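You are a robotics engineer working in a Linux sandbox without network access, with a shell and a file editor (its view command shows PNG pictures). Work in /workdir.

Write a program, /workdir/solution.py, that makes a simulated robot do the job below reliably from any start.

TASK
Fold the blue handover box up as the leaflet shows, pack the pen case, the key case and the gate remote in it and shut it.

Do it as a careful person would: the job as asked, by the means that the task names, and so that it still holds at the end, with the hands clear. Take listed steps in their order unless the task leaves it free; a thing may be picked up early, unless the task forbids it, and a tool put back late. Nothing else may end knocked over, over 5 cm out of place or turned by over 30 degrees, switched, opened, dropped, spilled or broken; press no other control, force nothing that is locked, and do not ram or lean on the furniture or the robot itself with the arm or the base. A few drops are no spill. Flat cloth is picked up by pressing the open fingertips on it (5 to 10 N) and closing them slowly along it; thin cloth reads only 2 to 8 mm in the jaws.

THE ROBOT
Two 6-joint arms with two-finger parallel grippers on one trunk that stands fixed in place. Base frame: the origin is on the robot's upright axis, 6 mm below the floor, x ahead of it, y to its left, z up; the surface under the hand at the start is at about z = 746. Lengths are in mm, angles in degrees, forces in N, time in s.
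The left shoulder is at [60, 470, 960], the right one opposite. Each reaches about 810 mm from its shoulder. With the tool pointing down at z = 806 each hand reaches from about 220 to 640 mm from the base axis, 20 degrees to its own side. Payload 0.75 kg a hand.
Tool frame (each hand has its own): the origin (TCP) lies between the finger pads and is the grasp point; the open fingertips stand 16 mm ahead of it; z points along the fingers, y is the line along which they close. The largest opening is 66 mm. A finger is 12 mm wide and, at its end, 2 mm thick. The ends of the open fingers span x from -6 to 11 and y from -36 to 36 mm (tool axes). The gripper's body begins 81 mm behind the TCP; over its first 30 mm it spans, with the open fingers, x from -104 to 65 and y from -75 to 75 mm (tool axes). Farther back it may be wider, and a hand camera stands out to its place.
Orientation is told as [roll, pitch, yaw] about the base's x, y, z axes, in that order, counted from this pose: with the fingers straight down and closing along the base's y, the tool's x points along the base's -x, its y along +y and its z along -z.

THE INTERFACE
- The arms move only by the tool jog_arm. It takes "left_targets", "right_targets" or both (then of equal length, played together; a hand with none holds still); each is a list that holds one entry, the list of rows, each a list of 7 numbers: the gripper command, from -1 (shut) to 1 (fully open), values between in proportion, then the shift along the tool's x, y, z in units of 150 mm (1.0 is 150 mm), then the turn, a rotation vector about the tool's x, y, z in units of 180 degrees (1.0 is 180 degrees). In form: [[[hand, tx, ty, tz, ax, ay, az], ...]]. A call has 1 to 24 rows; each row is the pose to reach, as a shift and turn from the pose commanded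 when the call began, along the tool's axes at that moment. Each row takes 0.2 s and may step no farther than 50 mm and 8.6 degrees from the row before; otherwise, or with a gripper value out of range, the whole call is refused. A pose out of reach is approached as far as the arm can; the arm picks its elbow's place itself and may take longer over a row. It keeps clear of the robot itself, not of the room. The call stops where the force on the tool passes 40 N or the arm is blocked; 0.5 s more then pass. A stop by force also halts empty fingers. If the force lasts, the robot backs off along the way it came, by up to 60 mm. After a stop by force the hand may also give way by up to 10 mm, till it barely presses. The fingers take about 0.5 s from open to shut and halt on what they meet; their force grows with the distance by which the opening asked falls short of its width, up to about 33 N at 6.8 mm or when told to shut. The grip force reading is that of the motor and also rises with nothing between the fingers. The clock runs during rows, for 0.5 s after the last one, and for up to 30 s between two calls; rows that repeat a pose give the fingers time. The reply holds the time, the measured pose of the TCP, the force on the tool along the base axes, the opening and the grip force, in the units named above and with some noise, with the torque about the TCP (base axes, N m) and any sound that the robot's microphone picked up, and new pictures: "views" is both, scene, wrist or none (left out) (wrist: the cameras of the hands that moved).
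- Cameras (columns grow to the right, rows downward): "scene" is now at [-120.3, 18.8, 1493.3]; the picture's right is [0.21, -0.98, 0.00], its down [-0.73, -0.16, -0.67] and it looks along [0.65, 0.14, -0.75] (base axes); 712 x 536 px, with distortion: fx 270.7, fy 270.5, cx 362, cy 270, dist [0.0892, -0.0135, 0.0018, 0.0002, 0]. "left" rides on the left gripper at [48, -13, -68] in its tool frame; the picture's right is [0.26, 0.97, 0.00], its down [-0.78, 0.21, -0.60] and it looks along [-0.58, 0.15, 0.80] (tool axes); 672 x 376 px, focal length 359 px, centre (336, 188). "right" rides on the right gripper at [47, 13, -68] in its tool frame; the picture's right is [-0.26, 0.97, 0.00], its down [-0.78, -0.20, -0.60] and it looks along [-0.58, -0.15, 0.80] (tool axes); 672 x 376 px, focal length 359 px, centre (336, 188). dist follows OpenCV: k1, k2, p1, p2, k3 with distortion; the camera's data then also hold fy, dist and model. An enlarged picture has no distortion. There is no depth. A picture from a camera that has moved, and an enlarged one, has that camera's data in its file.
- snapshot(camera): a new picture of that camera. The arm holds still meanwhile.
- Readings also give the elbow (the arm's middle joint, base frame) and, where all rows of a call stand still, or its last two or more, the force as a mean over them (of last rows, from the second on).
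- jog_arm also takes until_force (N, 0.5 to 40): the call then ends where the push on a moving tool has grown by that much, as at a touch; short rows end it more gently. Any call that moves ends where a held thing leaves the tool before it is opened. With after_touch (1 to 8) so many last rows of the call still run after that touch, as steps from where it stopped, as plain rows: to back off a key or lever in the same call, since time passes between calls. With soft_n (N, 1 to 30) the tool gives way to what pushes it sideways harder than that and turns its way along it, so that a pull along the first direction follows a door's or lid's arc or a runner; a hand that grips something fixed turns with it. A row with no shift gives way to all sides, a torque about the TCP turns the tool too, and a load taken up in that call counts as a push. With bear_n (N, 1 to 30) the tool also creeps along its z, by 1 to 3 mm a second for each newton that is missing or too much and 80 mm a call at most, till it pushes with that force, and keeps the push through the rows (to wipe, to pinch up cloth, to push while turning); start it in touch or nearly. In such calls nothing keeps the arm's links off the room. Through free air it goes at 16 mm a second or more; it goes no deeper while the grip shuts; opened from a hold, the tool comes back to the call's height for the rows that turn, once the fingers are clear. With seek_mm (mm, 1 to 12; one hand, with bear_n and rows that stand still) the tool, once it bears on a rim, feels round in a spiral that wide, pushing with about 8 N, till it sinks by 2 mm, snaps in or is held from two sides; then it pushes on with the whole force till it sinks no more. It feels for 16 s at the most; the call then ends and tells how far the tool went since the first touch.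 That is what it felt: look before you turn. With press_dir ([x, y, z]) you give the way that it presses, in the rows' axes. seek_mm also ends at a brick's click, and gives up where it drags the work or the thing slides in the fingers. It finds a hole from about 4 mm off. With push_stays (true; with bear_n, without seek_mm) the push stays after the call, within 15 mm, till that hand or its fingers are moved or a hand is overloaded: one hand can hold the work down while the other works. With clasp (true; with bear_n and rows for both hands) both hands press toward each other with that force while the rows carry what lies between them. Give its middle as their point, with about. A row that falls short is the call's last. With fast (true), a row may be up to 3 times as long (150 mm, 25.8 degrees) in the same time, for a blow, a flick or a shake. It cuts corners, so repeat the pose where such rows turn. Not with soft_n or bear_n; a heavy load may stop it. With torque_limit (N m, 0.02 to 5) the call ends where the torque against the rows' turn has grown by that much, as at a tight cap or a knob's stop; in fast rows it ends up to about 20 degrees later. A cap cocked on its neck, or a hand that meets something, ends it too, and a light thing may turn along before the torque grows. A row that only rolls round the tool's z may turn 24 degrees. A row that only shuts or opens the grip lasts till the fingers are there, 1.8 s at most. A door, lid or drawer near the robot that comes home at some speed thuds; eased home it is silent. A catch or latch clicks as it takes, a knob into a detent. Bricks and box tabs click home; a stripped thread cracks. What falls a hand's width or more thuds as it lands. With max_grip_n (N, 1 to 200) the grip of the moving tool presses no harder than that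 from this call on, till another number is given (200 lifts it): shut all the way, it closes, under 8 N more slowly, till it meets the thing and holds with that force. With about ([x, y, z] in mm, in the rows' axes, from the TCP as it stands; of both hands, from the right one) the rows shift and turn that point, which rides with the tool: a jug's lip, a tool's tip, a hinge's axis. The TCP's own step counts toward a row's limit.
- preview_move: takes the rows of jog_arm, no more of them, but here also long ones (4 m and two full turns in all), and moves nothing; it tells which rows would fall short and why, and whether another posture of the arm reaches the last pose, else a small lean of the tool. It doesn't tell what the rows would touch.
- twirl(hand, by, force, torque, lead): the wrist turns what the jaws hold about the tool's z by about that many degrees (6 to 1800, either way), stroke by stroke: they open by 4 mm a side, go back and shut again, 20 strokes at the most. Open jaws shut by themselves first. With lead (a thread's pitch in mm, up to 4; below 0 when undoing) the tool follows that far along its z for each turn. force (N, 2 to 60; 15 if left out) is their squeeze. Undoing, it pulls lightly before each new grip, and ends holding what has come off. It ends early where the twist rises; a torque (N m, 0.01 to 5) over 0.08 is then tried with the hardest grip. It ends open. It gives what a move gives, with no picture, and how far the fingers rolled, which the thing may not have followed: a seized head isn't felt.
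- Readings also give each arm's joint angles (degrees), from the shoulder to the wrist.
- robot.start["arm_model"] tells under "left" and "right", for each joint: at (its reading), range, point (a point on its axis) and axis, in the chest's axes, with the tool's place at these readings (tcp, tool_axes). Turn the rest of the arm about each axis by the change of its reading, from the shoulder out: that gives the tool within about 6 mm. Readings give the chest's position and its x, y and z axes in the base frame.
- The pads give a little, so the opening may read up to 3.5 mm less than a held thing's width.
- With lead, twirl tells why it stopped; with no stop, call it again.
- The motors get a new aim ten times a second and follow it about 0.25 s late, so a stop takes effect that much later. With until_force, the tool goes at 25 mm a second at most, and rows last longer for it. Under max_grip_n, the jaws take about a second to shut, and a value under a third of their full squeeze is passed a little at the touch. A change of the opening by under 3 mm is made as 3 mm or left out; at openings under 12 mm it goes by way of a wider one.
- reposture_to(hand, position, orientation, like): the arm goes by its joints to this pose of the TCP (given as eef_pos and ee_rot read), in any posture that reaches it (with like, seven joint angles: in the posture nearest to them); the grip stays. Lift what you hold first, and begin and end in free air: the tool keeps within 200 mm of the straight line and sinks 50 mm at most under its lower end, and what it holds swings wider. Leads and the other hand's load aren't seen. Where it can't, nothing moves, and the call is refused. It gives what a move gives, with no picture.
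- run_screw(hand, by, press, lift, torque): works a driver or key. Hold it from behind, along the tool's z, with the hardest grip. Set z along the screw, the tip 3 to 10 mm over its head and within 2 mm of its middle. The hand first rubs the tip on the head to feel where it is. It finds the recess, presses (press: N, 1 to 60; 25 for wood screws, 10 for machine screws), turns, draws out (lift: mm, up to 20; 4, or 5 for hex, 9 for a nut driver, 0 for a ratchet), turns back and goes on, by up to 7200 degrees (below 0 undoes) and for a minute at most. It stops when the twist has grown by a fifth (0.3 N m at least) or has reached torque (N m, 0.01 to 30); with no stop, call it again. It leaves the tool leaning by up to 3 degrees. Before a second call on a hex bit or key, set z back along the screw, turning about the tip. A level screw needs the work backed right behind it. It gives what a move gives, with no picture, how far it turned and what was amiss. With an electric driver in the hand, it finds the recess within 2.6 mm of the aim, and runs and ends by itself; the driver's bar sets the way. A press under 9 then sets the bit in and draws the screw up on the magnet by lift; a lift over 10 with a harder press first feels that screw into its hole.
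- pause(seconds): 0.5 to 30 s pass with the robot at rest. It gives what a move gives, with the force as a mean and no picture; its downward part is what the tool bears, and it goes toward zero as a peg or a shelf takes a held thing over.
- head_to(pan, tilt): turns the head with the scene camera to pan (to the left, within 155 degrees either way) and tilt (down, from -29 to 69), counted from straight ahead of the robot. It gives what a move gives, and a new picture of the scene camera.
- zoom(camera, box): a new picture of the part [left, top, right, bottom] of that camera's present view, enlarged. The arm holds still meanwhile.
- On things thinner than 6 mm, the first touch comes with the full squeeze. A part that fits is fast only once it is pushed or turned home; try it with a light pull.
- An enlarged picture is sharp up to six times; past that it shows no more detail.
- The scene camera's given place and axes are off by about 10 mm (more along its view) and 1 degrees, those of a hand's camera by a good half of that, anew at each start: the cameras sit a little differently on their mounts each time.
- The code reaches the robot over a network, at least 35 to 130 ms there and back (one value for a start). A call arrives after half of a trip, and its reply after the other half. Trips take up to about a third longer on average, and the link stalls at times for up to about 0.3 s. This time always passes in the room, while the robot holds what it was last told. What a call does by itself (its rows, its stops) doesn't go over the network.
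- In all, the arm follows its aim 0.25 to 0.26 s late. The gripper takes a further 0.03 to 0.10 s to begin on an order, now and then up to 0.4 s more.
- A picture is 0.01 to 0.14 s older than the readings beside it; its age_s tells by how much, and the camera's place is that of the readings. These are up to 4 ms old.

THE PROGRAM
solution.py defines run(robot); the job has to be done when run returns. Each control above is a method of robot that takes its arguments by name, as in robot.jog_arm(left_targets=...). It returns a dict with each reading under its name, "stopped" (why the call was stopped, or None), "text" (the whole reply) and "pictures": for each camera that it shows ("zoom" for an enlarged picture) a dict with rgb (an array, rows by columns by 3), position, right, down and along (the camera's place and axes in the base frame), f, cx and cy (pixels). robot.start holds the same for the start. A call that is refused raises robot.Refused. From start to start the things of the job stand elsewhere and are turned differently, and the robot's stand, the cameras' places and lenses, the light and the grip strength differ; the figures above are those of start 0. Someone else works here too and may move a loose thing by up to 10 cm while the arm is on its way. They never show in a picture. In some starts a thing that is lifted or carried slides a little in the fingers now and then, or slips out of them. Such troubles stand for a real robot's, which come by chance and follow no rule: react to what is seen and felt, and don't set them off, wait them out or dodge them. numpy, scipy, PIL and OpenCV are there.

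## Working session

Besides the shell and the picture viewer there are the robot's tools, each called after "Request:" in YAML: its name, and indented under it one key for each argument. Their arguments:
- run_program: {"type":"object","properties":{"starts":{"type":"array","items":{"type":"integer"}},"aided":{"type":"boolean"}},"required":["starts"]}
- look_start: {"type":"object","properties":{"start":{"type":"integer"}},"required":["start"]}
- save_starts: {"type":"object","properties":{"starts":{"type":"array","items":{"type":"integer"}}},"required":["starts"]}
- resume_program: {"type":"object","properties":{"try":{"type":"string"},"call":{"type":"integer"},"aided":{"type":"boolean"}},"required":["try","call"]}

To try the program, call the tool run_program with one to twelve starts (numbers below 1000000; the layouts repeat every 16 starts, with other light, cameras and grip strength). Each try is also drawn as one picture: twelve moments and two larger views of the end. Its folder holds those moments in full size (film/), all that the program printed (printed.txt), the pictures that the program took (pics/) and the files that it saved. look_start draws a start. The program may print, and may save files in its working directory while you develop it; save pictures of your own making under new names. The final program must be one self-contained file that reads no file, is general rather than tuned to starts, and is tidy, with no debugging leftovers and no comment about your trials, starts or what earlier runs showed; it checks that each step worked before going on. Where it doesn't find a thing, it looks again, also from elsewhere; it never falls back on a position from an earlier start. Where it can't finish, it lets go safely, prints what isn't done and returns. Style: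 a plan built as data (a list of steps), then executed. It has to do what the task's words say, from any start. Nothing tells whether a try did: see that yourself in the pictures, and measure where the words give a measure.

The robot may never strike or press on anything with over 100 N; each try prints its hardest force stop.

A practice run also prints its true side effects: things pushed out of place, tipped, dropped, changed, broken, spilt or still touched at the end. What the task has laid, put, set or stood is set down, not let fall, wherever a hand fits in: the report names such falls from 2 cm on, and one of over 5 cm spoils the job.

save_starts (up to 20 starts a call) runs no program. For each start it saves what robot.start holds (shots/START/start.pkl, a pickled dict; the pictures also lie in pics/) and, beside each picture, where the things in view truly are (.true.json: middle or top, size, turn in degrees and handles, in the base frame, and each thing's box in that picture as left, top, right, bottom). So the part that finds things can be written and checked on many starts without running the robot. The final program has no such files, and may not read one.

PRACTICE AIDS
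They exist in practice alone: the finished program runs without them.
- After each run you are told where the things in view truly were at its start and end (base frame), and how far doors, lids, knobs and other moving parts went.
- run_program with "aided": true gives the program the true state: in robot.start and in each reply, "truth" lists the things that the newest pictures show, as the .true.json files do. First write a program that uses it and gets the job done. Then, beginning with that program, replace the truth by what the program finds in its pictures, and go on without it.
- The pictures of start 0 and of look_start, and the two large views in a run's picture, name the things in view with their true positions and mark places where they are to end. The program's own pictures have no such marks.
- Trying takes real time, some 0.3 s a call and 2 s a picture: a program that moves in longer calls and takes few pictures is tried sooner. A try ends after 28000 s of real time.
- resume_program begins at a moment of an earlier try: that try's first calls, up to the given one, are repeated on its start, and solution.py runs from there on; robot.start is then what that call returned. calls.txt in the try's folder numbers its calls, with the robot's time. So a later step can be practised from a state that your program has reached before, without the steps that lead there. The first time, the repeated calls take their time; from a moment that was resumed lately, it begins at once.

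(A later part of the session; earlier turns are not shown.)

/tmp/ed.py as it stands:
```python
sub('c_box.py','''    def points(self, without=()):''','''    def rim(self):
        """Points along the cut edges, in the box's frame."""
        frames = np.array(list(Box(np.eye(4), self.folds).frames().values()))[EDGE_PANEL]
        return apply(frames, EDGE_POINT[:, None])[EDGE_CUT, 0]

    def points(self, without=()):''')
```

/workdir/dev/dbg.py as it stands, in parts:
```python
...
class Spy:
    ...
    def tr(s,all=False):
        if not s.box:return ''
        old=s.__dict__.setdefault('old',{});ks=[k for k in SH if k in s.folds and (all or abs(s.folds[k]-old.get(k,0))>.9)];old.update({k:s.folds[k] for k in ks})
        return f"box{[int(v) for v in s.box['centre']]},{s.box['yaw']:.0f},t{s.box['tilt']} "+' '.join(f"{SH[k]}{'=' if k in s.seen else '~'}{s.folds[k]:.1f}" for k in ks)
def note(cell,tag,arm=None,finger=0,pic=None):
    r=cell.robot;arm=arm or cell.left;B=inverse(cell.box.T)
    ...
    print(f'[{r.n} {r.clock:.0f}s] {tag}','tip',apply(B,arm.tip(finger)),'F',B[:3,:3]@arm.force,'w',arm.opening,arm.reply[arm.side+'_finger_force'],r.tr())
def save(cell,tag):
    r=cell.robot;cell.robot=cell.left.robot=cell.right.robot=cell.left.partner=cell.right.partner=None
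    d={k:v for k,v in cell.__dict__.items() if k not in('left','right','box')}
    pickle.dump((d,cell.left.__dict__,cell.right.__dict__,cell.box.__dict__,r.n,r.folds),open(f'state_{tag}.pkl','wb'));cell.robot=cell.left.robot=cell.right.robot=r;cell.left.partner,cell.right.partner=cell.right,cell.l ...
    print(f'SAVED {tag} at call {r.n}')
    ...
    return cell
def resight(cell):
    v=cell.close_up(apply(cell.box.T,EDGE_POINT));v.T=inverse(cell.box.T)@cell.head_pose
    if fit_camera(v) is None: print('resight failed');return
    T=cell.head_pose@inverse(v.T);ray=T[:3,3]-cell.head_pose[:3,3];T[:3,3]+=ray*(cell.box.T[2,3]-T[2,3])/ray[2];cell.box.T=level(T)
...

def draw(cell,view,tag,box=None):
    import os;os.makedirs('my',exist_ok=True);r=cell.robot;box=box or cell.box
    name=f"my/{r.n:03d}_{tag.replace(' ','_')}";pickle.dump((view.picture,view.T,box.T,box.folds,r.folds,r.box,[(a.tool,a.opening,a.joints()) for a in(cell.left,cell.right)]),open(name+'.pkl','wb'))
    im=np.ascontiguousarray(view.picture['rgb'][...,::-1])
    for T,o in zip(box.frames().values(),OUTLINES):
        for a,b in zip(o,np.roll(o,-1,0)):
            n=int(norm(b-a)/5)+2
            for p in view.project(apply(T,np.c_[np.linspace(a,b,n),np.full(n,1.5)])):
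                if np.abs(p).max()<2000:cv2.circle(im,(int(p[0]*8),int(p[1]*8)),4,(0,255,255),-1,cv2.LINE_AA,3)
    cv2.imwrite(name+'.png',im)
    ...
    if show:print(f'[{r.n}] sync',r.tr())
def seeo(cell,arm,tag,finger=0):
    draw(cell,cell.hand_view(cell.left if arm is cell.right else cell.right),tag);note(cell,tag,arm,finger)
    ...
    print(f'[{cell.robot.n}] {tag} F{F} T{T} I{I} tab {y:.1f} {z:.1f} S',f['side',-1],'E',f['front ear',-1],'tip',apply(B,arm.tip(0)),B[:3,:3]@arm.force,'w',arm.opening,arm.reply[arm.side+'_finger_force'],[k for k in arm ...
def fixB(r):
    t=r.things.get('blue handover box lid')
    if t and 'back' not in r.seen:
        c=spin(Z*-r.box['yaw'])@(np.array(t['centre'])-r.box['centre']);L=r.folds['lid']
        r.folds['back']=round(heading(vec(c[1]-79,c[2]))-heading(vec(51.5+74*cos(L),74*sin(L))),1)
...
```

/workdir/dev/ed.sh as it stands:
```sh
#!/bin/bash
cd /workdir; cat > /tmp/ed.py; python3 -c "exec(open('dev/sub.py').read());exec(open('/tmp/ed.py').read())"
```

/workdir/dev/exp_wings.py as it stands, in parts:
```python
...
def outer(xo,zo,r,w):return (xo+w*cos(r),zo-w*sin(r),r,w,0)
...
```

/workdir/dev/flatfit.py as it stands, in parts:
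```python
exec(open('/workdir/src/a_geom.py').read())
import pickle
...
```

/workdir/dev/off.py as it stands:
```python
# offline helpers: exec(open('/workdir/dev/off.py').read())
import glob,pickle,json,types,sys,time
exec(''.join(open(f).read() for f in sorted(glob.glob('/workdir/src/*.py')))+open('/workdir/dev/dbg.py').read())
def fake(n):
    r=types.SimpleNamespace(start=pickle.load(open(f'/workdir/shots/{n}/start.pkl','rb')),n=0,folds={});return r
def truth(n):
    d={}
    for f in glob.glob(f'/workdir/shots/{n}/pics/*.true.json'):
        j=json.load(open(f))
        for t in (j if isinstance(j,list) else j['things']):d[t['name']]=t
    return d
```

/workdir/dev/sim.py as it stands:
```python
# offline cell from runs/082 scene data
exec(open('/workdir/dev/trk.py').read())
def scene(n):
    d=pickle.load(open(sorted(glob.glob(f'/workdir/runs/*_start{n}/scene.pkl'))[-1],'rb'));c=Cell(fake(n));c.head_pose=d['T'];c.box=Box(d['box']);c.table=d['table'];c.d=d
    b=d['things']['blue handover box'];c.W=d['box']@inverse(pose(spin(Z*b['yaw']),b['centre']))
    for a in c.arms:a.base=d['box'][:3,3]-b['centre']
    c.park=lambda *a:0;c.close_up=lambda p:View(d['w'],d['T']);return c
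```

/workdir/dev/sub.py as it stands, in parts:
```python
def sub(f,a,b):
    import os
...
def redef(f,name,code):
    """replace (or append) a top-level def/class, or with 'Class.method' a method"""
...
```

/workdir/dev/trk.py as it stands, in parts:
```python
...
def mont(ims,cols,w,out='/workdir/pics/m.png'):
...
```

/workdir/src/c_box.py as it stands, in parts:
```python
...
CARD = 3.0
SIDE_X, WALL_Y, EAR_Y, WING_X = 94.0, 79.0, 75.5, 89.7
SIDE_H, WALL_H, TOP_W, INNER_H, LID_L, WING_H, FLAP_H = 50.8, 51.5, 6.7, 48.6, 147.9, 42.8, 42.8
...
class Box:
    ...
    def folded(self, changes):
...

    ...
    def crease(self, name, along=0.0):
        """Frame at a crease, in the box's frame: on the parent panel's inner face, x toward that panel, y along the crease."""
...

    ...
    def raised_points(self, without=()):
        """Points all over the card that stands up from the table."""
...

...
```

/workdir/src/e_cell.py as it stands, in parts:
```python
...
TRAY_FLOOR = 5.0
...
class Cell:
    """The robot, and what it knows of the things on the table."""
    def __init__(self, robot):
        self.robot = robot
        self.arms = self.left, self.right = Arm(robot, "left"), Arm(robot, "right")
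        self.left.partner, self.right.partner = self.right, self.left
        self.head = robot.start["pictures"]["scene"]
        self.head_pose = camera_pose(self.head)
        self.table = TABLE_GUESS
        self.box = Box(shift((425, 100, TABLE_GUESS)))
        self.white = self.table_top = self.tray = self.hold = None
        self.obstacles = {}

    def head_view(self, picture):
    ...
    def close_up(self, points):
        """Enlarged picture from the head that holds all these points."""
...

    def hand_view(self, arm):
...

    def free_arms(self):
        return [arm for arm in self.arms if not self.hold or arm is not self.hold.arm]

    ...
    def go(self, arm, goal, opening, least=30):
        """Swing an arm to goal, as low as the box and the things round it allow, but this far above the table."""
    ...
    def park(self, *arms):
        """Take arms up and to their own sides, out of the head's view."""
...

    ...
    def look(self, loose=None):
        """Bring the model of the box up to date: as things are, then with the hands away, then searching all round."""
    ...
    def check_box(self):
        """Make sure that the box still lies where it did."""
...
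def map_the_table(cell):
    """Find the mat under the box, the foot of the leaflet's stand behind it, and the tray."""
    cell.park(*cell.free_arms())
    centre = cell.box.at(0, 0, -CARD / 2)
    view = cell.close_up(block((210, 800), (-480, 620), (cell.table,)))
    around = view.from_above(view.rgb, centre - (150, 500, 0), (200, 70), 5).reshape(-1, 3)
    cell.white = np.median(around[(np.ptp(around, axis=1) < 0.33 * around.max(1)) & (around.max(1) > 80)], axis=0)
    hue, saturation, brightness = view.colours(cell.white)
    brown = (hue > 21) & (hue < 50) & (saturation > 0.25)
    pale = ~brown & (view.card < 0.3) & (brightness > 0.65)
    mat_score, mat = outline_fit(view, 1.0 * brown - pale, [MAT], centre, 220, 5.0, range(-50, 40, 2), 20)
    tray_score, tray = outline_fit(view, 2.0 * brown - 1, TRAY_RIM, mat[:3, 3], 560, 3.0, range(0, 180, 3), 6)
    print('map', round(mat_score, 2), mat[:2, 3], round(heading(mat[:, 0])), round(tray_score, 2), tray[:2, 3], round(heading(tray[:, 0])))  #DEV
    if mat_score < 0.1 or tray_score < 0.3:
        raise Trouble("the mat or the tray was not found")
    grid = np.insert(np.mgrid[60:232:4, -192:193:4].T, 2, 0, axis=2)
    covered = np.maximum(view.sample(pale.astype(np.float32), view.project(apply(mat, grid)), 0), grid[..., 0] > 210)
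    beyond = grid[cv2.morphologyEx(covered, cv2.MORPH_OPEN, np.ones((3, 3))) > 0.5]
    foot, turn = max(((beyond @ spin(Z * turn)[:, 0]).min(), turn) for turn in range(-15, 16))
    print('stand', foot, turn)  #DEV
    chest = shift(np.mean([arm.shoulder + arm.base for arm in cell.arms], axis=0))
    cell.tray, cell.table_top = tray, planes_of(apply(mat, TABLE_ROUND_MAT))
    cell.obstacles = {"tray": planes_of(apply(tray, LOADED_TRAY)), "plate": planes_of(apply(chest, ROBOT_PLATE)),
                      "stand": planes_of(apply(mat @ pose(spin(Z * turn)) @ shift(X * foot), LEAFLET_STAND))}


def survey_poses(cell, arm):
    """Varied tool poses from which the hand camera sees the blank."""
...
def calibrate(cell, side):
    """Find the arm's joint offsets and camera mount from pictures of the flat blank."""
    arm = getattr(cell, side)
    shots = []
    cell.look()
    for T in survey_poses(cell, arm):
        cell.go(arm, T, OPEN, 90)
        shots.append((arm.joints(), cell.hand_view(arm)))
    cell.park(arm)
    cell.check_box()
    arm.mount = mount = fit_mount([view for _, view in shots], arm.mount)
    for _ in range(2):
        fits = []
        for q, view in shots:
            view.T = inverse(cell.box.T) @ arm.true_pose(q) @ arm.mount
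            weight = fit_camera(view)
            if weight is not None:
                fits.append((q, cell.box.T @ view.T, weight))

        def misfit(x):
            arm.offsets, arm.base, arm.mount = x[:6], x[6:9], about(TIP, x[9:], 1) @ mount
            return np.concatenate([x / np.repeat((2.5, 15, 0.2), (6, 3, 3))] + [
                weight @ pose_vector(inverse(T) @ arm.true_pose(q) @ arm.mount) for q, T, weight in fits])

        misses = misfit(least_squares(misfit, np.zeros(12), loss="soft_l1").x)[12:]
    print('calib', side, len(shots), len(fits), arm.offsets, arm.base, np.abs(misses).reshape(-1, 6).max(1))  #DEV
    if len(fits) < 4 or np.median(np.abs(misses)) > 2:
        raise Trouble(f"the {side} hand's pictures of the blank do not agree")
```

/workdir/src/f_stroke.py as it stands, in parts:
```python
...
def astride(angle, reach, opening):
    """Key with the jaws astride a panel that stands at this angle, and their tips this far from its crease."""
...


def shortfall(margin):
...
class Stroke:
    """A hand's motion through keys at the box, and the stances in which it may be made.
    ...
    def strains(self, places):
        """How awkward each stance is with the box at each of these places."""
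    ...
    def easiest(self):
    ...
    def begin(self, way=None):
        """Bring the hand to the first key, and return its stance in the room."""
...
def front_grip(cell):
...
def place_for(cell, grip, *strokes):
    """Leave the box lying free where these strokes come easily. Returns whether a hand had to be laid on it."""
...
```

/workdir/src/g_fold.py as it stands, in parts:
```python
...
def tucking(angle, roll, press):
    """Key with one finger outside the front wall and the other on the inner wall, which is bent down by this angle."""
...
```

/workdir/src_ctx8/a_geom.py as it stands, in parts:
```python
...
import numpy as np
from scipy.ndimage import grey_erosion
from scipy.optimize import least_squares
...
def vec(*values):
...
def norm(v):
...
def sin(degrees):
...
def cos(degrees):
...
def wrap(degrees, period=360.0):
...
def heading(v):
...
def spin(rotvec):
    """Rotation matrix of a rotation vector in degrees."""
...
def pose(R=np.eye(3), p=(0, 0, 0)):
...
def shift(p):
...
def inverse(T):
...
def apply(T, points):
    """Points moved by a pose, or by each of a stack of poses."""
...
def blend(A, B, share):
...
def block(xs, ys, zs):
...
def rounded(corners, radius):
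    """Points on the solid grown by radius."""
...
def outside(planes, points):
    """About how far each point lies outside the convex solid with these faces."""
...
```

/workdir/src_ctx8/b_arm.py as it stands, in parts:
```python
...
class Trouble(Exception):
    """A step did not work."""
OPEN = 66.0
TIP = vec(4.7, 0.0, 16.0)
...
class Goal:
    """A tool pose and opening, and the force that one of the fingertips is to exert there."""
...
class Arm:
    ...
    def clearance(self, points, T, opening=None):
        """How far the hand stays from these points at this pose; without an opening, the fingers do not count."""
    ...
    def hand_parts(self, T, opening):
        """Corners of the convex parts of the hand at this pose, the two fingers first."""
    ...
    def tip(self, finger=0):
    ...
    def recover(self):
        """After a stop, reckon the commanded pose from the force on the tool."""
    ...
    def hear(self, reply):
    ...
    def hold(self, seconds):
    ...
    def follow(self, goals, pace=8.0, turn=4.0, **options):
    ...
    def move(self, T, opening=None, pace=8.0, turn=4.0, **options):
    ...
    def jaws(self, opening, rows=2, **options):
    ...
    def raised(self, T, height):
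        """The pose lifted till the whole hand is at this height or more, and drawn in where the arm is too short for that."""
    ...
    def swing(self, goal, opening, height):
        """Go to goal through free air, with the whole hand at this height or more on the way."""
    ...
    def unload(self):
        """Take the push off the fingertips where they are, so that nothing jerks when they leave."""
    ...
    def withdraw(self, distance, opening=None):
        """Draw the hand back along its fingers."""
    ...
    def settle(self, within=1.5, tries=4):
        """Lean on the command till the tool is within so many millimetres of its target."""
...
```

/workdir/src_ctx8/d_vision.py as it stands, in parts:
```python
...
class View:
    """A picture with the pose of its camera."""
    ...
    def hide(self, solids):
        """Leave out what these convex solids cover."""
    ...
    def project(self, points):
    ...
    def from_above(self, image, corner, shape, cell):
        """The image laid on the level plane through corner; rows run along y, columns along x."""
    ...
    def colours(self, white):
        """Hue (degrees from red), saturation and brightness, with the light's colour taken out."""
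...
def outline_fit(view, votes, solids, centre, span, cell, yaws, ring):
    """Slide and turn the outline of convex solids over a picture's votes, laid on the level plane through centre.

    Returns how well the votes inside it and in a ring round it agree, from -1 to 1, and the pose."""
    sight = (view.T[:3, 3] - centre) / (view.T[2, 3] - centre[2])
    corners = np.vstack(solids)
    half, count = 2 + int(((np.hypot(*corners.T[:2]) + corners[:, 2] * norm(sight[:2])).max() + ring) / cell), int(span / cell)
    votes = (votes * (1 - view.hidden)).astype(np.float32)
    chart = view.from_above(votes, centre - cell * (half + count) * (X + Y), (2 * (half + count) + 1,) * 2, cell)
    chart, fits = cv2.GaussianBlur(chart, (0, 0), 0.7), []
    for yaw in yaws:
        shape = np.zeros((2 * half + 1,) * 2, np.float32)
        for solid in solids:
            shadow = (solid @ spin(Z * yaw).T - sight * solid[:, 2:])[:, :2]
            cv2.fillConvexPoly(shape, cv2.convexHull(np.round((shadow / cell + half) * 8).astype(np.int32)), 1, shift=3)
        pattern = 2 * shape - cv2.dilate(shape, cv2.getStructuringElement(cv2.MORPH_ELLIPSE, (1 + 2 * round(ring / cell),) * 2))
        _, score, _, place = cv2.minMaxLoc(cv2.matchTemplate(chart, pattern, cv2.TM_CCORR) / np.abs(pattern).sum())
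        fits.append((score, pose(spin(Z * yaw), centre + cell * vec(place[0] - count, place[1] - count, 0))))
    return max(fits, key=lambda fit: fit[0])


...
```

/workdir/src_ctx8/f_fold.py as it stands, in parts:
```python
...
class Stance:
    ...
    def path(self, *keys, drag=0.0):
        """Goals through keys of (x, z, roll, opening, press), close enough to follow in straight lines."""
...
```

```bash
cd /workdir && bash dev/ed.sh <<'E'
sub('d_vision.py','''    sight = (view.T[:3, 3] - centre) / (view.T[2, 3] - centre[2])
    corners = np.vstack(solids)
    half, count = 2 + int(((np.hypot(*corners.T[:2]) + corners[:, 2] * norm(sight[:2])).max() + ring) / cell), int(span / cell)
''','''    def shadow(corners, yaw):
        rays = corners @ spin(Z * yaw).T - eye
        return (eye - rays * eye[2] / rays[:, 2:])[:, :2] / cell

    eye, count = view.T[:3, 3] - centre, int(span / cell)
    half = 2 + int(max(np.abs(shadow(np.vstack(solids), yaw)).max() for yaw in yaws) + ring / cell)
''')
sub('d_vision.py','''            shadow = (solid @ spin(Z * yaw).T - sight * solid[:, 2:])[:, :2]
            cv2.fillConvexPoly(shape, cv2.convexHull(np.round((shadow / cell + half) * 8).astype(np.int32)), 1, shift=3)
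''','''            cv2.fillConvexPoly(shape, cv2.convexHull(np.round((shadow(solid, yaw) + half) * 8).astype(np.int32)), 1, shift=3)
''')
sub('e_cell.py','''        self.white = self.table_top = self.tray = self.hold = None
        self.obstacles = {}
''','''        self.table_top = self.tray = self.hold = None
        self.obstacles, self.white = {}, {}
''')
sub('e_cell.py','''    def free_arms(self):''','''    def table_colour(self, views):
        """Colour of the bare table in these pictures of one camera."""
        around = np.vstack([view.from_above(view.rgb, self.box.T[:3, 3] - (150, 500, 0), (200, 70), 5) for view in views]).reshape(-1, 3)
        return np.median(around[(np.ptp(around, axis=1) < 0.33 * around.max(1)) & (around.max(1) > 80)], axis=0)

    def free_arms(self):''')
sub('e_cell.py','''    around = view.from_above(view.rgb, centre - (150, 500, 0), (200, 70), 5).reshape(-1, 3)
    cell.white = np.median(around[(np.ptp(around, axis=1) < 0.33 * around.max(1)) & (around.max(1) > 80)], axis=0)
    hue, saturation, brightness = view.colours(cell.white)
''','''    cell.white["scene"] = cell.table_colour([view])
    hue, saturation, brightness = view.colours(cell.white["scene"])
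''')
sub('e_cell.py','''    cell.check_box()
    arm.mount = mount''','''    cell.check_box()
    cell.white[side] = cell.table_colour([view for _, view in shots])
    arm.mount = mount''')
E
cat > src/h_pack.py <<'E'


# ---------------------------------------------------------------- packing

class Item:
    """A thing to pack. Its frame lies under its middle, with x across it and y along it."""

    def __init__(self, name, width, length, height, corner, spot, coloured):
        self.name, self.width, self.coloured = name, width, coloured
        core = block((corner - width / 2, width / 2 - corner), (corner - length / 2, length / 2 - corner), (0, height))
        self.solid = np.clip(rounded(core, corner), (-99, -99, 0), (99, 99, height))
        self.spot = pose(spin(Z * 90), (*spot, CARD / 2))

    def fit(self, view, white, T, span, turns, cell):
        """Score and pose of the best match within span of a pose, turned from it by one of turns."""
        votes = 2.0 * self.coloured(*view.colours(white)) - 1
        return outline_fit(view, votes, [self.solid], T[:3, 3], span, cell, heading(T[:, 0]) + np.array(turns), 6)


PEN_CASE = Item("pen case", 36, 135, 20, 2, (0, -24), lambda hue, sat, light: (hue > -25) & (hue < 10) & (sat > 0.15))
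KEY_CASE = Item("key case", 38, 74, 20, 7, (-41, 29), lambda hue, sat, light: (hue > 10) & (hue < 22) & (sat > 0.35))
REMOTE = Item("gate remote", 36, 66, 18, 6, (43, 29), lambda hue, sat, light: (sat < 0.25) & (light < 0.62))


def resting(cell, T):
    """This pose set down on what is under it: the box's floor, the tray or the table."""
    in_box = (np.abs(apply(inverse(cell.box.T), T[:3, 3])[:2]) < (SIDE_X, WALL_Y)).all()
    on_tray = outside(cell.obstacles["tray"], T[:3, 3]) < 0
    return shift(Z * (cell.table + (CARD if in_box else TRAY_FLOOR * on_tray) - T[2, 3])) @ T


def sight_item(cell, item, view, camera, T, span):
    """Pose of an item that a picture shows within span of this pose, or None."""
    T = item.fit(view, cell.white[camera], resting(cell, T), span, range(-90, 90, 5), 2.5)[1]
    score, T = item.fit(view, cell.white[camera], resting(cell, T), 10, range(-5, 6), 1.0)
    sighted(cell, item, view, camera, score, T)  #DEV
    return resting(cell, T) if score > 0.5 else None


def sight_from_head(cell, item, T, span):
    view = cell.close_up(T[:3, 3] + block(*[(-span - 60, span + 60)] * 2, (0, 25)))
    return sight_item(cell, item, view, "scene", T, span)


def sight_from_hand(cell, arm, item, T, span):
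    view = cell.hand_view(arm)
    view.hide([finger[:12] for finger in arm.hand_parts(arm.tool, arm.opening)[:2]])
    return sight_item(cell, item, view, arm.side, T, span)


def sightings(cell, item):
    """Looks for an item, one after the other: in the box, on the tray, all round them, then with a hand's camera."""
    yield sight_from_head(cell, item, cell.box.T, 75)
    yield sight_from_head(cell, item, cell.tray, 100)
    between = blend(cell.tray, cell.box.T, 0.3)
    yield sight_from_head(cell, item, between, 300)
    for centre in (cell.tray, cell.box.T):
        for T in survey_poses(cell, cell.right, centre[:3, 3])[:2]:
            cell.go(cell.right, T, OPEN, 90)
            yield sight_from_hand(cell, cell.right, item, centre, 200)


def find_item(cell, item):
    cell.park(*cell.arms)
    cell.look()
    for T in sightings(cell, item):
        if T is not None:
            return T
    raise Trouble(f"the {item.name} was not found")


def handling(cell, arm, item, frames):
    """Stroke down to an item in one of these frames, and up again."""
    wide = item.width + 12
    stroke = Stroke(cell, arm, frames, [(wide / 2, z, 0, wide) for z in (70, 6, 70)], (0, 12, -12, 24, -24, 33, -33, 42, -42))
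    card = apply(inverse(cell.box.T), cell.box.raised_points())
    for way, T in enumerate(stroke.poses[:, 2]):
        lowest = np.vstack(arm.hand_parts(T, wide)[2:])[:, 2].min()
        stroke.bias[way] += np.clip(-arm.clearance(card, T, item.width), 0, 12) + shortfall(min(lowest - 25, arm.clearance(card, T)))
    return stroke


def transfer_strokes(cell, item, T):
    """Strokes that pick an item up at this pose and put it on its spot; their stances go together one by one."""
    picking = handling(cell, cell.right, item, [inverse(cell.box.T) @ T] * 2)
    putting = handling(cell, cell.right, item, [item.spot, item.spot @ pose(spin(Z * 180))])
    putting.bias += picking.strains(cell.box.T[None])[0]
    return picking, putting


def transfer(cell, item, T):
    """Take the item from this pose, by its long sides, and set it down on its spot in the box."""
    picking, putting = transfer_strokes(cell, item, T)
    arm, way, wide = putting.arm, putting.easiest(), putting.keys[0][3]
    grip, down = inverse(T) @ cell.box.T @ picking.poses[way, 2], cell.box.T @ putting.poses[way, 2]
    print('  transfer', putting.stances[way].pitch, putting.stances[way].inner, putting.strains(cell.box.T[None]).min())  #DEV
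    cell.go(arm, arm.raised(T @ grip @ shift((40, 0, -70)), cell.table + 70), OPEN)
    T = sight_from_hand(cell, arm, item, T, 15)
    if T is None:
        raise Trouble(f"the {item.name} was moved")
    arm.move(shift(Z * 28) @ T @ grip, wide + 4)
    arm.settle()
    arm.move(T @ grip, pace=5)
    arm.settle(2, 2)
    arm.jaws(0, 6, max_grip_n=22)
    note(cell, 'picked', arm)  #DEV
    for goal in (shift(Z * 30) @ T @ grip, shift(Z * 62) @ down):
        if abs(arm.opening - item.width) > 7:
            raise Trouble(f"the {item.name} is not in the hand")
        arm.swing(goal, 0, apply(goal, TIP)[2])
    arm.settle()
    arm.follow([Goal(shift(Z * 8) @ down, 0), Goal(shift(Z * 3) @ down, 0), Goal(down, 0), Goal(down, 0, -3 * Z)])
    note(cell, 'put', arm)  #DEV
    arm.follow([Goal(down, 0), Goal(down, wide - 2), Goal(down, wide - 2), Goal(down, wide - 2)])
    arm.move(shift(Z * 62) @ down)


def pack(cell, *items):
    for item in items:
        for _ in range(5):
            T = find_item(cell, item)
            miss = inverse(cell.box.T @ item.spot) @ T
            if np.abs(miss[:2, 3]).max() < 9 and abs(wrap(heading(miss[:, 0]), 180)) < 9:
                break
            if not place_for(cell, front_grip(cell), transfer_strokes(cell, item, T)[1]):
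                transfer(cell, item, T)
        else:
            raise Trouble(f"the {item.name} does not lie in its place")


# ---------------------------------------------------------------- shutting

def behind_lid(back, lid, reach, roll=-45, opening=0, press=0):
    """Key with a fingertip on the outside of the lid, this far from its hinge, for these angles of back wall and lid."""
    x, z = WALL_H * vec(-cos(back), sin(back)) + astride(back + lid, reach, -CARD)[:2]
    return x, z, roll, opening, press


# The right hand first keeps the box from sliding, then makes way and tucks the flap in.
STEADYING = [(4, 66, -45, 0), (4, 58, -45, 0), (4, 53, -45, 0), (4, 53, -45, 0, 14)]
MAKING_WAY = [(4, 54, -45, 0), (0, 59, -45, 0), (-30, 62, -45, 0), (-35, 86, -45, 0)]
TUCKING = [(x, z, -45, 0, 0, push) for x, z, push in ((-35, 86, 0), (-10, 86, 2), (5, 83, 5), (18, 80, 7),
                                                      (16, 72, 7), (16, 64, 7), (16, 58, 7), (5, 60, 0), (-30, 70, 0))]
# The left hand spans the hinge with open jaws, so that the box stays put under the tucking.
SPANNING = [behind_lid(90, *key) for key in ((54, 100, -30), (60, 80, -22), (66, 52, -15), (66, 52, -15, OPEN), (66, 52, -28, OPEN))]
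LOWERING = [behind_lid(90, lid, 52, roll, OPEN, press) for lid, roll, press in (
    (66, -28, 0), (70, -25, 0), (74, -22, 0), (78, -18, 0), (90, -8, 0), (90, -8, 20))]


def swing_lid_shut(cell):
    back, lid = cell.box.folds["back"] - 14, cell.box.folds["lid"]
    raising = [behind_lid(back, lid, 190)] + [behind_lid(min(90, angle - lid), max(lid, angle - 90), 124)
                                              for angle in np.linspace(back + lid, 130, 12)]
    raising += [behind_lid(90, 50, 115, -35), SPANNING[0]]
    at_lid = Stroke(cell, cell.left, [cell.box.crease("back")], raising + LOWERING, (0, 10, -10))
    at_flap = Stroke(cell, cell.right, [cell.box.crease("front")], STEADYING + TUCKING, (0, -10, 10, -20))
    place_for(cell, front_grip(cell), at_lid, at_flap)
    left, right, front = cell.left, cell.right, at_flap.begin()
    right.follow(front.path(*STEADYING))
    rear = at_lid.begin()
    left.follow(rear.path(*raising, spacing=6))
    note(cell, 'raised', left, rear.inner)  #DEV
    right.unload()
    right.follow(front.path(*MAKING_WAY, spacing=6))
    right.settle()
    left.follow(rear.path(*SPANNING, spacing=5))
    left.settle()
    note(cell, 'spanned', left, rear.inner, 'sh')  #DEV
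    right.follow(front.path(*TUCKING[:4]))
    note(cell, 'pushed', right, 0, 's')  #DEV
    for step in range(3):
        right.follow(front.path(*TUCKING[3 + step:5 + step]))
        left.follow(rear.path(*LOWERING[step:step + 2]))
    right.follow(front.path(*TUCKING[6:]))
    note(cell, 'tucked', left, rear.inner)  #DEV
    left.follow(rear.path(*LOWERING[3:]))
    left.hold(10)
    note(cell, 'pressed', left, rear.inner)  #DEV
    left.unload()
    left.follow(rear.path(behind_lid(90, 90, 52, -8, OPEN), (50, 62, -4, OPEN), (46, 80, -4, OPEN), spacing=2))
    cell.park(right, left)


def shut_lid(cell):
    for _ in range(4):
        cell.look({"back": (21, 99), "lid": (-6, 105)})
        if cell.box.folds["back"] + cell.box.folds["lid"] > 174:
            return
        swing_lid_shut(cell)
        cell.box = cell.box.folded({"back": 88, "lid": 92})
    raise Trouble("the lid does not stay shut")
E
cat > src/i_run.py <<'E'


# ---------------------------------------------------------------- the plan

PLAN = [
    ("find the flat blank", find_the_blank),
    ("find the tray and the leaflet's stand", map_the_table),
    ("calibrate the left hand", calibrate, "left"),
    ("calibrate the right hand", calibrate, "right"),
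    ("raise the box's left side", raise_side, -1),
    ("raise the box's right side", raise_side, 1),
    ("turn in the left back ear", turn_ear_in, ("back ear", -1), 84, 152),
    ("turn in the left front ear", turn_ear_in, ("front ear", -1), 75, 140),
    ("turn in the right front ear", turn_ear_in, ("front ear", 1), 75, 140),
    ("turn in the right back ear", turn_ear_in, ("back ear", 1), 84, 152),
    ("raise the front wall", raise_front),
    ("roll the inner wall over into its slots", lock_front),
    ("square the left back ear", turn_ear_in, ("back ear", -1), 83, 146),
    ("square the right back ear", turn_ear_in, ("back ear", 1), 83, 146),
    ("raise the back wall", raise_back),
    ("fold in the lid's left wing", fold_wing, -1),
    ("fold in the lid's right wing", fold_wing, 1),
    ("fold in the lid's flap", fold_flap),
    ("pack the pen case", pack, PEN_CASE),
    ("pack the gate remote", pack, REMOTE),
    ("pack the key case", pack, KEY_CASE),
    ("see that all three lie in the box", pack, PEN_CASE, REMOTE, KEY_CASE),
    ("shut the lid", shut_lid),
]


def let_go(cell):
    """Free both hands from whatever they hold or touch, and take them away."""
    cell.hold = None
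    for arm in sorted(cell.arms, key=lambda arm: -arm.tip()[2]):
        for _ in range(3):
            try:
                arm.recover()
                if arm.tip()[2] < cell.table + 220:
                    if arm.grip == 0 and arm.opening > 25:
                        arm.move(shift(Z * (cell.table + 12 - arm.tip()[2])) @ arm.target, pace=5)
                    arm.jaws(min(OPEN, arm.opening + 12), 3)
                    arm.withdraw(60)
                cell.park(arm)
                break
            except (Trouble, cell.robot.Refused) as trouble:
                print(f"While letting go: {trouble}")


def carry_out(cell, what, step, *arguments):
    """Do one step of the plan, beginning it afresh after trouble. Returns whether it is done."""
    for _ in range(4):
        try:
            step(cell, *arguments)
            return True
        except (Trouble, cell.robot.Refused) as trouble:
            print(f"While trying to {what}: {trouble}")
            troubled(cell)  #DEV
            let_go(cell)
    return False


def run(robot):
    cell = Cell(robot)
    for number, entry in enumerate(PLAN):
        if not carry_out(cell, *entry):
            print("Not done:", "; ".join(what for what, *_ in PLAN[number:]))
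            return
    print("The box is folded, packed and shut.")
E
python3 - <<'E'
import re
s=open('/workdir/dev/dbg.py').read()
a=s.index('def save(cell,tag):');b=s.index('def resight')
s=s[:a]+'''CELL=[None]
import io
class _P(pickle.Pickler):
    def persistent_id(s,o):
        if isinstance(o,Spy):return 'robot'
        if isinstance(o,type) and globals().get(o.__name__) is o and o.__name__ in('Cell','Arm','Box','Hold','Stroke','Stance'):return o.__name__
def save(cell,tag):
    r=cell.robot
    with open(f'state_{tag}.pkl','wb') as f:_P(f).dump((cell,r.n,r.folds,r.things))
    print(f'SAVED {tag} at call {r.n}')
def load(robot,path):
    class U(pickle.Unpickler):
        def persistent_load(s,k):return robot if k=='robot' else globals()[k]
    cell,n,f,t=U(open('/workdir/runs/'+path,'rb')).load();robot.n=n;robot.folds={**f,**robot.folds};robot.things={**t,**robot.things};CELL[0]=cell
    if 'left_eef_pos' in robot.start:cell.left.hear(robot.start)
    return cell
def troubled(cell):
    r=cell.robot;r.troubles=r.__dict__.get('troubles',0)+1;note(cell,'trouble',None,0,'slh')
    if r.troubles>MAXT:raise Exception('too many troubles')
MAXT=6
def sighted(cell,item,view,camera,score,T):
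    import os;os.makedirs('my',exist_ok=True);r=cell.robot;im=np.ascontiguousarray(view.picture['rgb'][...,::-1])
    cv2.polylines(im,[cv2.convexHull(view.project(apply(T,item.solid)).astype(np.int32))],True,(0,255,0),1)
    name=f"my/{r.n:04d}_item";pickle.dump((view.picture,view.T,view.hidden>0,item.name,cell.white[camera],T),open(name+'.pkl','wb'));cv2.imwrite(name+'.png',im)
    t=r.things.get(item.name);L=inverse(cell.box.T)@T
    print(f'[{r.n}] sight',item.name,camera,round(score,2),*((T[:3,3],round(wrap(heading(T[:,1]),180)),'inbox',L[:2,3],'true',t and (np.add(t['centre'],cell.right.base).round(),t['yaw'])) if score>.35 else ()))
def play_plan(robot,cell=None,first=0,last=99):
    cell=CELL[0]=cell or Cell(robot)
    for i,e in enumerate(PLAN):
        if first<=i<=last:
            t=time.process_time();print(f'== {i}',e[0])
            ok=carry_out(cell,*e);print(f'   cpu {time.process_time()-t:.0f} clock {robot.clock:.0f}',robot.tr())
            if not ok:print('NOT DONE');return
            save(cell,str(i))
    print('ALL DONE',robot.tr(1))
'''+s[b:]
for f,g in(('def resight','def draw'),('def seeo','def fixB')):
    s=s[:s.index(f)]+s[s.index(g):]
open('/workdir/dev/dbg.py','w').write(s)
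E
cat > /tmp/t1.py <<'E'
exec(open('/workdir/dev/sim.py').read())
sighted=lambda cell,item,view,camera,score,T:print(f'{score:.2f}',end=' ')
for n in range(12):
    c=scene(n)
    import contextlib
    with contextlib.redirect_stdout(None):map_the_table(c)
    print(n,end=': ')
    for it in(PEN_CASE,KEY_CASE,REMOTE):
        t=c.d['things'][it.name];t0=time.time()
        for v,sp in((c.d['z'],100),(c.d['w'],300)):
            T=sight_item(c,it,View(v,c.head_pose),'scene',c.tray,sp)
            if T is not None:print((T[:3,3]-apply(c.W,t['centre']))[:2].round(),round(wrap(heading(T[:,1])-t['yaw']-heading(c.W[:,0]),90)),end=' ')
        sight_item(c,it,View(c.d['w'],c.head_pose),'scene',shift(Y*100)@c.box.T,200)
        print('|',end=' ')
    print(round(time.time()-t0,1))
E
python3 /tmp/t1.py
```

```text
0: 0.78 [ 3. -0.] 1 0.72 [ 3. -1.] 2 -0.43 | 0.71 [ 2. -1.] 7 0.59 [ 3. -2.] 7 -0.42 | 0.62 [ 1. -0.] -1 0.58 [-288. -255.] 1 -0.30 | 0.2
1: 0.79 [ 4. -1.] -1 0.78 [ 4. -1.] -1 -0.43 | 0.67 [ 3. -1.] -6 0.56 [ 4. -0.] -6 -0.44 | 0.60 [ 1. -2.] 0 0.58 [-59. 273.] 19 -0.17 | 0.2
2: 0.76 [ 5. -1.] 0 0.74 [ 6. -2.] 2 -0.47 | 0.64 [ 4. -1.] 1 0.56 [ 5. -2.] 10 -0.43 | 0.60 [ 4. -1.] -5 0.59 [-162. -268.] 12 0.40 | 0.2
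3: 0.76 [-1. -1.] 2 0.72 [-0. -2.] 2 -0.49 | 0.69 [-2.  1.] 4 0.58 [-1.  0.] 7 -0.38 | 0.58 [-3. -0.] -6 0.59 [-196. -229.] 5 0.55 | 0.2
4: 0.66 [ 1. -1.] 1 0.66 [ 2. -2.] 3 -0.46 | 0.68 [-0.  0.] 5 0.55 [ 0. -0.] 8 -0.38 | 0.57 [-3.  1.] 1 0.59 [-193. -170.] 5 -0.14 | 0.2
5: 0.74 [ 1. -1.] 0 0.77 [ 4. -2.] 0 -0.46 | 0.66 [ 0. -1.] 2 0.53 [ 373. -300.] -11 -0.42 | 0.49 0.56 [-151. -247.] 3 0.56 | 0.2
6: 0.75 [4. 0.] 1 0.71 [ 5. -1.] 1 -0.42 | 0.68 [ 3. -1.] 5 0.52 [ 377. -287.] -20 -0.35 | 0.60 [1. 1.] -3 0.55 [-216.  -37.] 4 -0.30 | 0.2
7: 0.65 [-1. -1.] 0 0.61 [ 0. -2.] 1 -0.44 | 0.63 [-1. -0.] 3 0.54 [-2. -0.] 7 -0.39 | 0.55 [-2.  0.] 3 0.59 [-200. -121.] 3 0.47 | 0.2
8: 0.74 [ 3. -0.] 2 0.69 [ 2. -0.] 2 -0.43 | 0.58 [ 2. -1.] 4 0.54 [ 377. -169.] -34 -0.38 | 0.59 [-0.  0.] -4 0.36 -0.27 | 0.2
9: 0.74 [-1. -2.] 1 0.71 [-0. -2.] -2 -0.43 | 0.70 [-1. -0.] 1 0.58 [-1. -1.] 1 -0.40 | 0.59 [-2. -0.] -6 0.59 [-171. -247.] 13 0.55 | 0.2
10: 0.75 [2. 0.] 0 0.68 [ 4. -1.] 4 -0.42 | 0.67 [ 1. -0.] 5 0.51 [ 4. -2.] 9 -0.38 | 0.60 [ 0. -0.] 4 0.39 0.55 | 0.2
11: 0.68 [ 2. -0.] 1 0.62 [ 4. -1.] 3 -0.43 | 0.71 [ 0. -0.] 6 0.59 [ 1. -1.] 6 -0.30 | 0.52 [1. 1.] -1 0.59 [-276. -189.] -6 -0.33 | 0.2
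```

```bash
cd /workdir && cat dev/trk.py && cat > /tmp/t2.py <<'E'
exec(open('/workdir/dev/sim.py').read())
import contextlib
ims=[]
for n in (0,4,5,8):
    c=scene(n)
    with contextlib.redirect_stdout(None):map_the_table(c)
    v=View(c.d['z'],c.head_pose);im=np.ascontiguousarray(v.picture['rgb'][...,::-1])
    def sighted(cell,item,view,camera,score,T):cv2.polylines(im,[cv2.convexHull(view.project(apply(T,item.solid)).astype(np.int32))],True,(0,255,0),1)
    for it in(PEN_CASE,KEY_CASE,REMOTE):sight_item(c,it,v,'scene',c.tray,100)
    ims+=[im,(np.dstack([it.coloured(*v.colours(c.white['scene'])) for it in(REMOTE,KEY_CASE,PEN_CASE)])*255).astype(np.uint8)]
    v=View(c.d['w'],c.head_pose);ims+=[(np.dstack([it.coloured(*v.colours(c.white['scene'])) for it in(REMOTE,KEY_CASE,PEN_CASE)])*255).astype(np.uint8)]
mont(ims,3,480)
E
rm -f pics/m.png; python3 /tmp/t2.py
```

```text
exec(open('/workdir/dev/off.py').read())
def mont(ims,cols,w,out='/workdir/pics/m.png'):
    ims=[cv2.resize(i,(w,int(w*ims[0].shape[0]/ims[0].shape[1])),interpolation=cv2.INTER_AREA) for i in ims];ims+=[ims[0]*0]*(-len(ims)%cols)
    cv2.imwrite(out,np.vstack([np.hstack(ims[i:i+cols]) for i in range(0,len(ims),cols)]))
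```

View /workdir/pics/m.png

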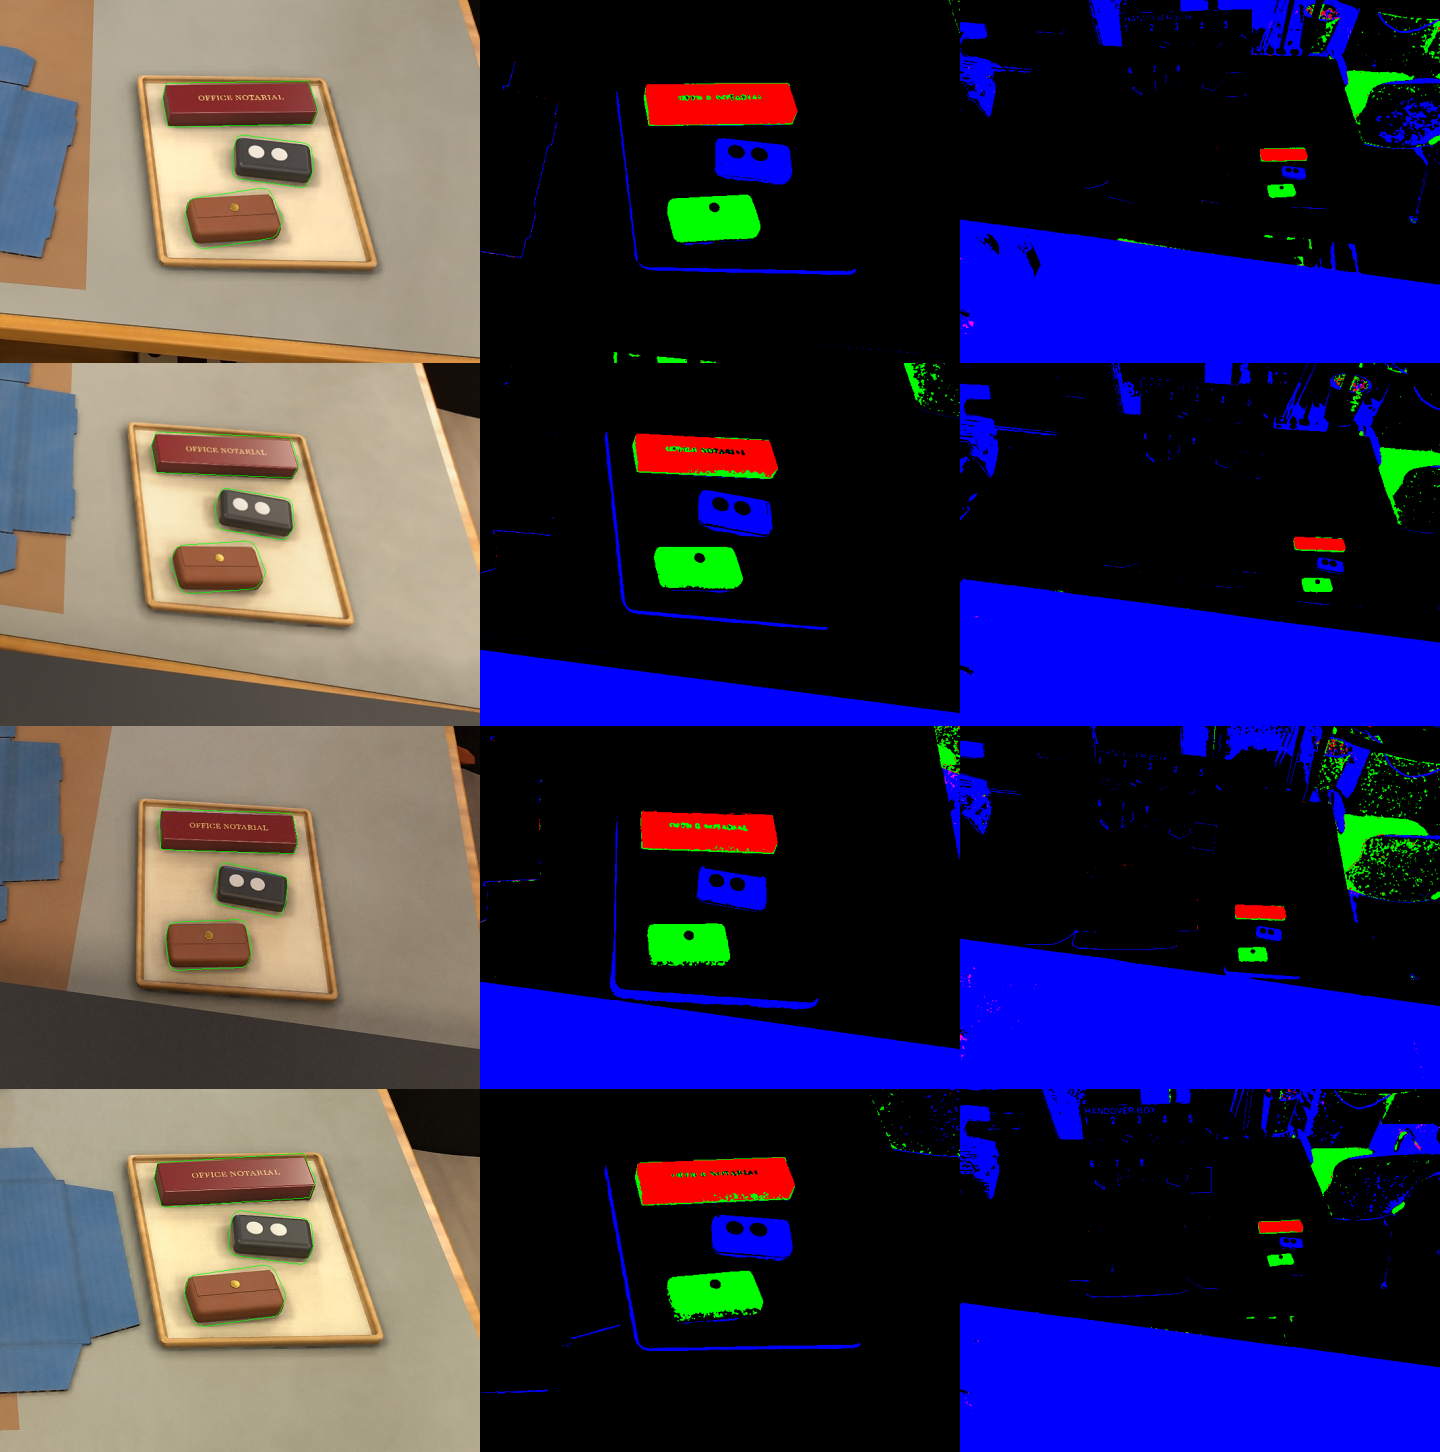

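```bash
cd /workdir && bash dev/ed.sh <<'E'
redef('h_pack.py','Item.__init__','''    def __init__(self, name, width, length, height, corner, spot, coloured):
        self.name, self.width, self.coloured = name, width, coloured
        core = block(*np.outer(vec(width - 1, length - 1, height) / 2 - corner, (-1, 1)))
        self.solid = rounded(core, corner) + Z * height / 2
        self.spot = pose(spin(Z * 90), (*spot, CARD / 2))
''')
redef('h_pack.py','Item.fit','''    def fit(self, view, white, T, span, turns, cell):
        """Score and pose of the best match within span of a pose, turned from it by one of turns."""
        votes = 2.0 * binary_fill_holes(self.coloured(*view.colours(white))) - 1
        return outline_fit(view, votes, [self.solid], T[:3, 3], span, cell, heading(T[:, 0]) + np.array(turns), 12)
''')
sub('a_geom.py','from scipy.ndimage import grey_erosion','from scipy.ndimage import binary_fill_holes, grey_erosion')
sub('h_pack.py','38, 74, 20, 7,','38, 74, 20, 6,')
sub('h_pack.py','36, 66, 18, 6,','36, 66, 18, 5,')
sub('h_pack.py','score > 0.5 else','score > 0.55 else')
E
python3 /tmp/t1.py
```

```text
0: 0.94 [ 3. -1.] 1 0.85 [ 3. -1.] 1 -0.05 | 0.95 [ 2. -1.] 1 0.88 [ 3. -2.] 2 -0.01 | 0.95 [ 1. -0.] 1 0.87 [ 1. -1.] 2 0.09 | 0.3
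1: 0.95 [ 4. -1.] 0 0.89 [ 5. -1.] 0 -0.07 | 0.93 [ 3. -1.] 0 0.85 [ 3. -2.] -2 -0.01 | 0.95 [ 2. -2.] 1 0.90 [ 2. -1.] 1 0.19 | 0.3
2: 0.92 [ 5. -1.] 1 0.87 [ 5. -2.] 1 -0.05 | 0.90 [ 4. -1.] 0 0.84 [ 5. -1.] 0 0.01 | 0.92 [ 4. -2.] 0 0.84 [ 4. -2.] 2 0.15 | 0.2
3: 0.93 [-1. -1.] 1 0.86 [-1. -2.] -1 -0.09 | 0.94 [-2.  1.] 1 0.87 [-1.  0.] 3 0.02 | 0.92 [-3. -0.] 1 0.85 [-4. -0.] 1 0.30 | 0.2
4: 0.86 [ 1. -1.] 1 0.80 [ 2. -2.] 2 -0.09 | 0.93 [0. 0.] 1 0.85 [0. 0.] 3 0.02 | 0.90 [-3.  1.] 1 0.80 [-3.  1.] -1 0.08 | 0.2
5: 0.92 [ 1. -2.] 0 0.88 [ 4. -2.] -1 -0.06 | 0.90 [ 1. -1.] -1 0.85 [ 1. -1.] 2 0.01 | 0.86 [-0. -2.] 3 0.82 [ 0. -2.] 3 0.30 | 0.2
6: 0.94 [4. 0.] 0 0.85 [ 5. -1.] 1 -0.05 | 0.92 [ 3. -1.] 0 0.85 [ 3. -1.] 0 0.04 | 0.94 [ 2. -0.] 0 0.90 [ 2. -0.] -1 0.09 | 0.2
7: 0.89 [-1. -1.] -1 0.76 [ 0. -2.] -1 -0.09 | 0.90 [-1. -0.] -2 0.84 [-1. -1.] 0 0.02 | 0.93 [-2. -0.] -1 0.80 [-2. -0.] -1 0.30 | 0.3
8: 0.91 [ 3. -0.] 0 0.83 [ 3. -1.] 0 -0.05 | 0.86 [ 3. -1.] 0 0.74 [ 4. -1.] 3 0.02 | 0.92 [ 0. -1.] 0 0.80 [ 0. -1.] 2 0.11 | 0.2
9: 0.93 [-2. -2.] 0 0.84 [-0. -2.] 0 -0.05 | 0.94 [-0. -1.] 0 0.86 [ 1. -1.] 0 -0.01 | 0.94 [-2. -0.] 0 0.89 [-3.  1.] 0 0.31 | 0.3
10: 0.92 [3. 0.] 0 0.82 [ 5. -1.] 1 -0.05 | 0.93 [ 1. -0.] 0 0.82 [ 2. -0.] 2 0.02 | 0.94 [ 0. -0.] 0 0.82 [ 0. -0.] 1 0.31 | 0.3
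11: 0.84 [1. 0.] 0 0.77 [ 4. -1.] 1 -0.09 | 0.95 [ 1. -0.] 0 0.88 [ 1. -1.] 4 0.08 | 0.90 [-0.  1.] -1 0.77 [0. 1.] 1 0.07 | 0.3
```

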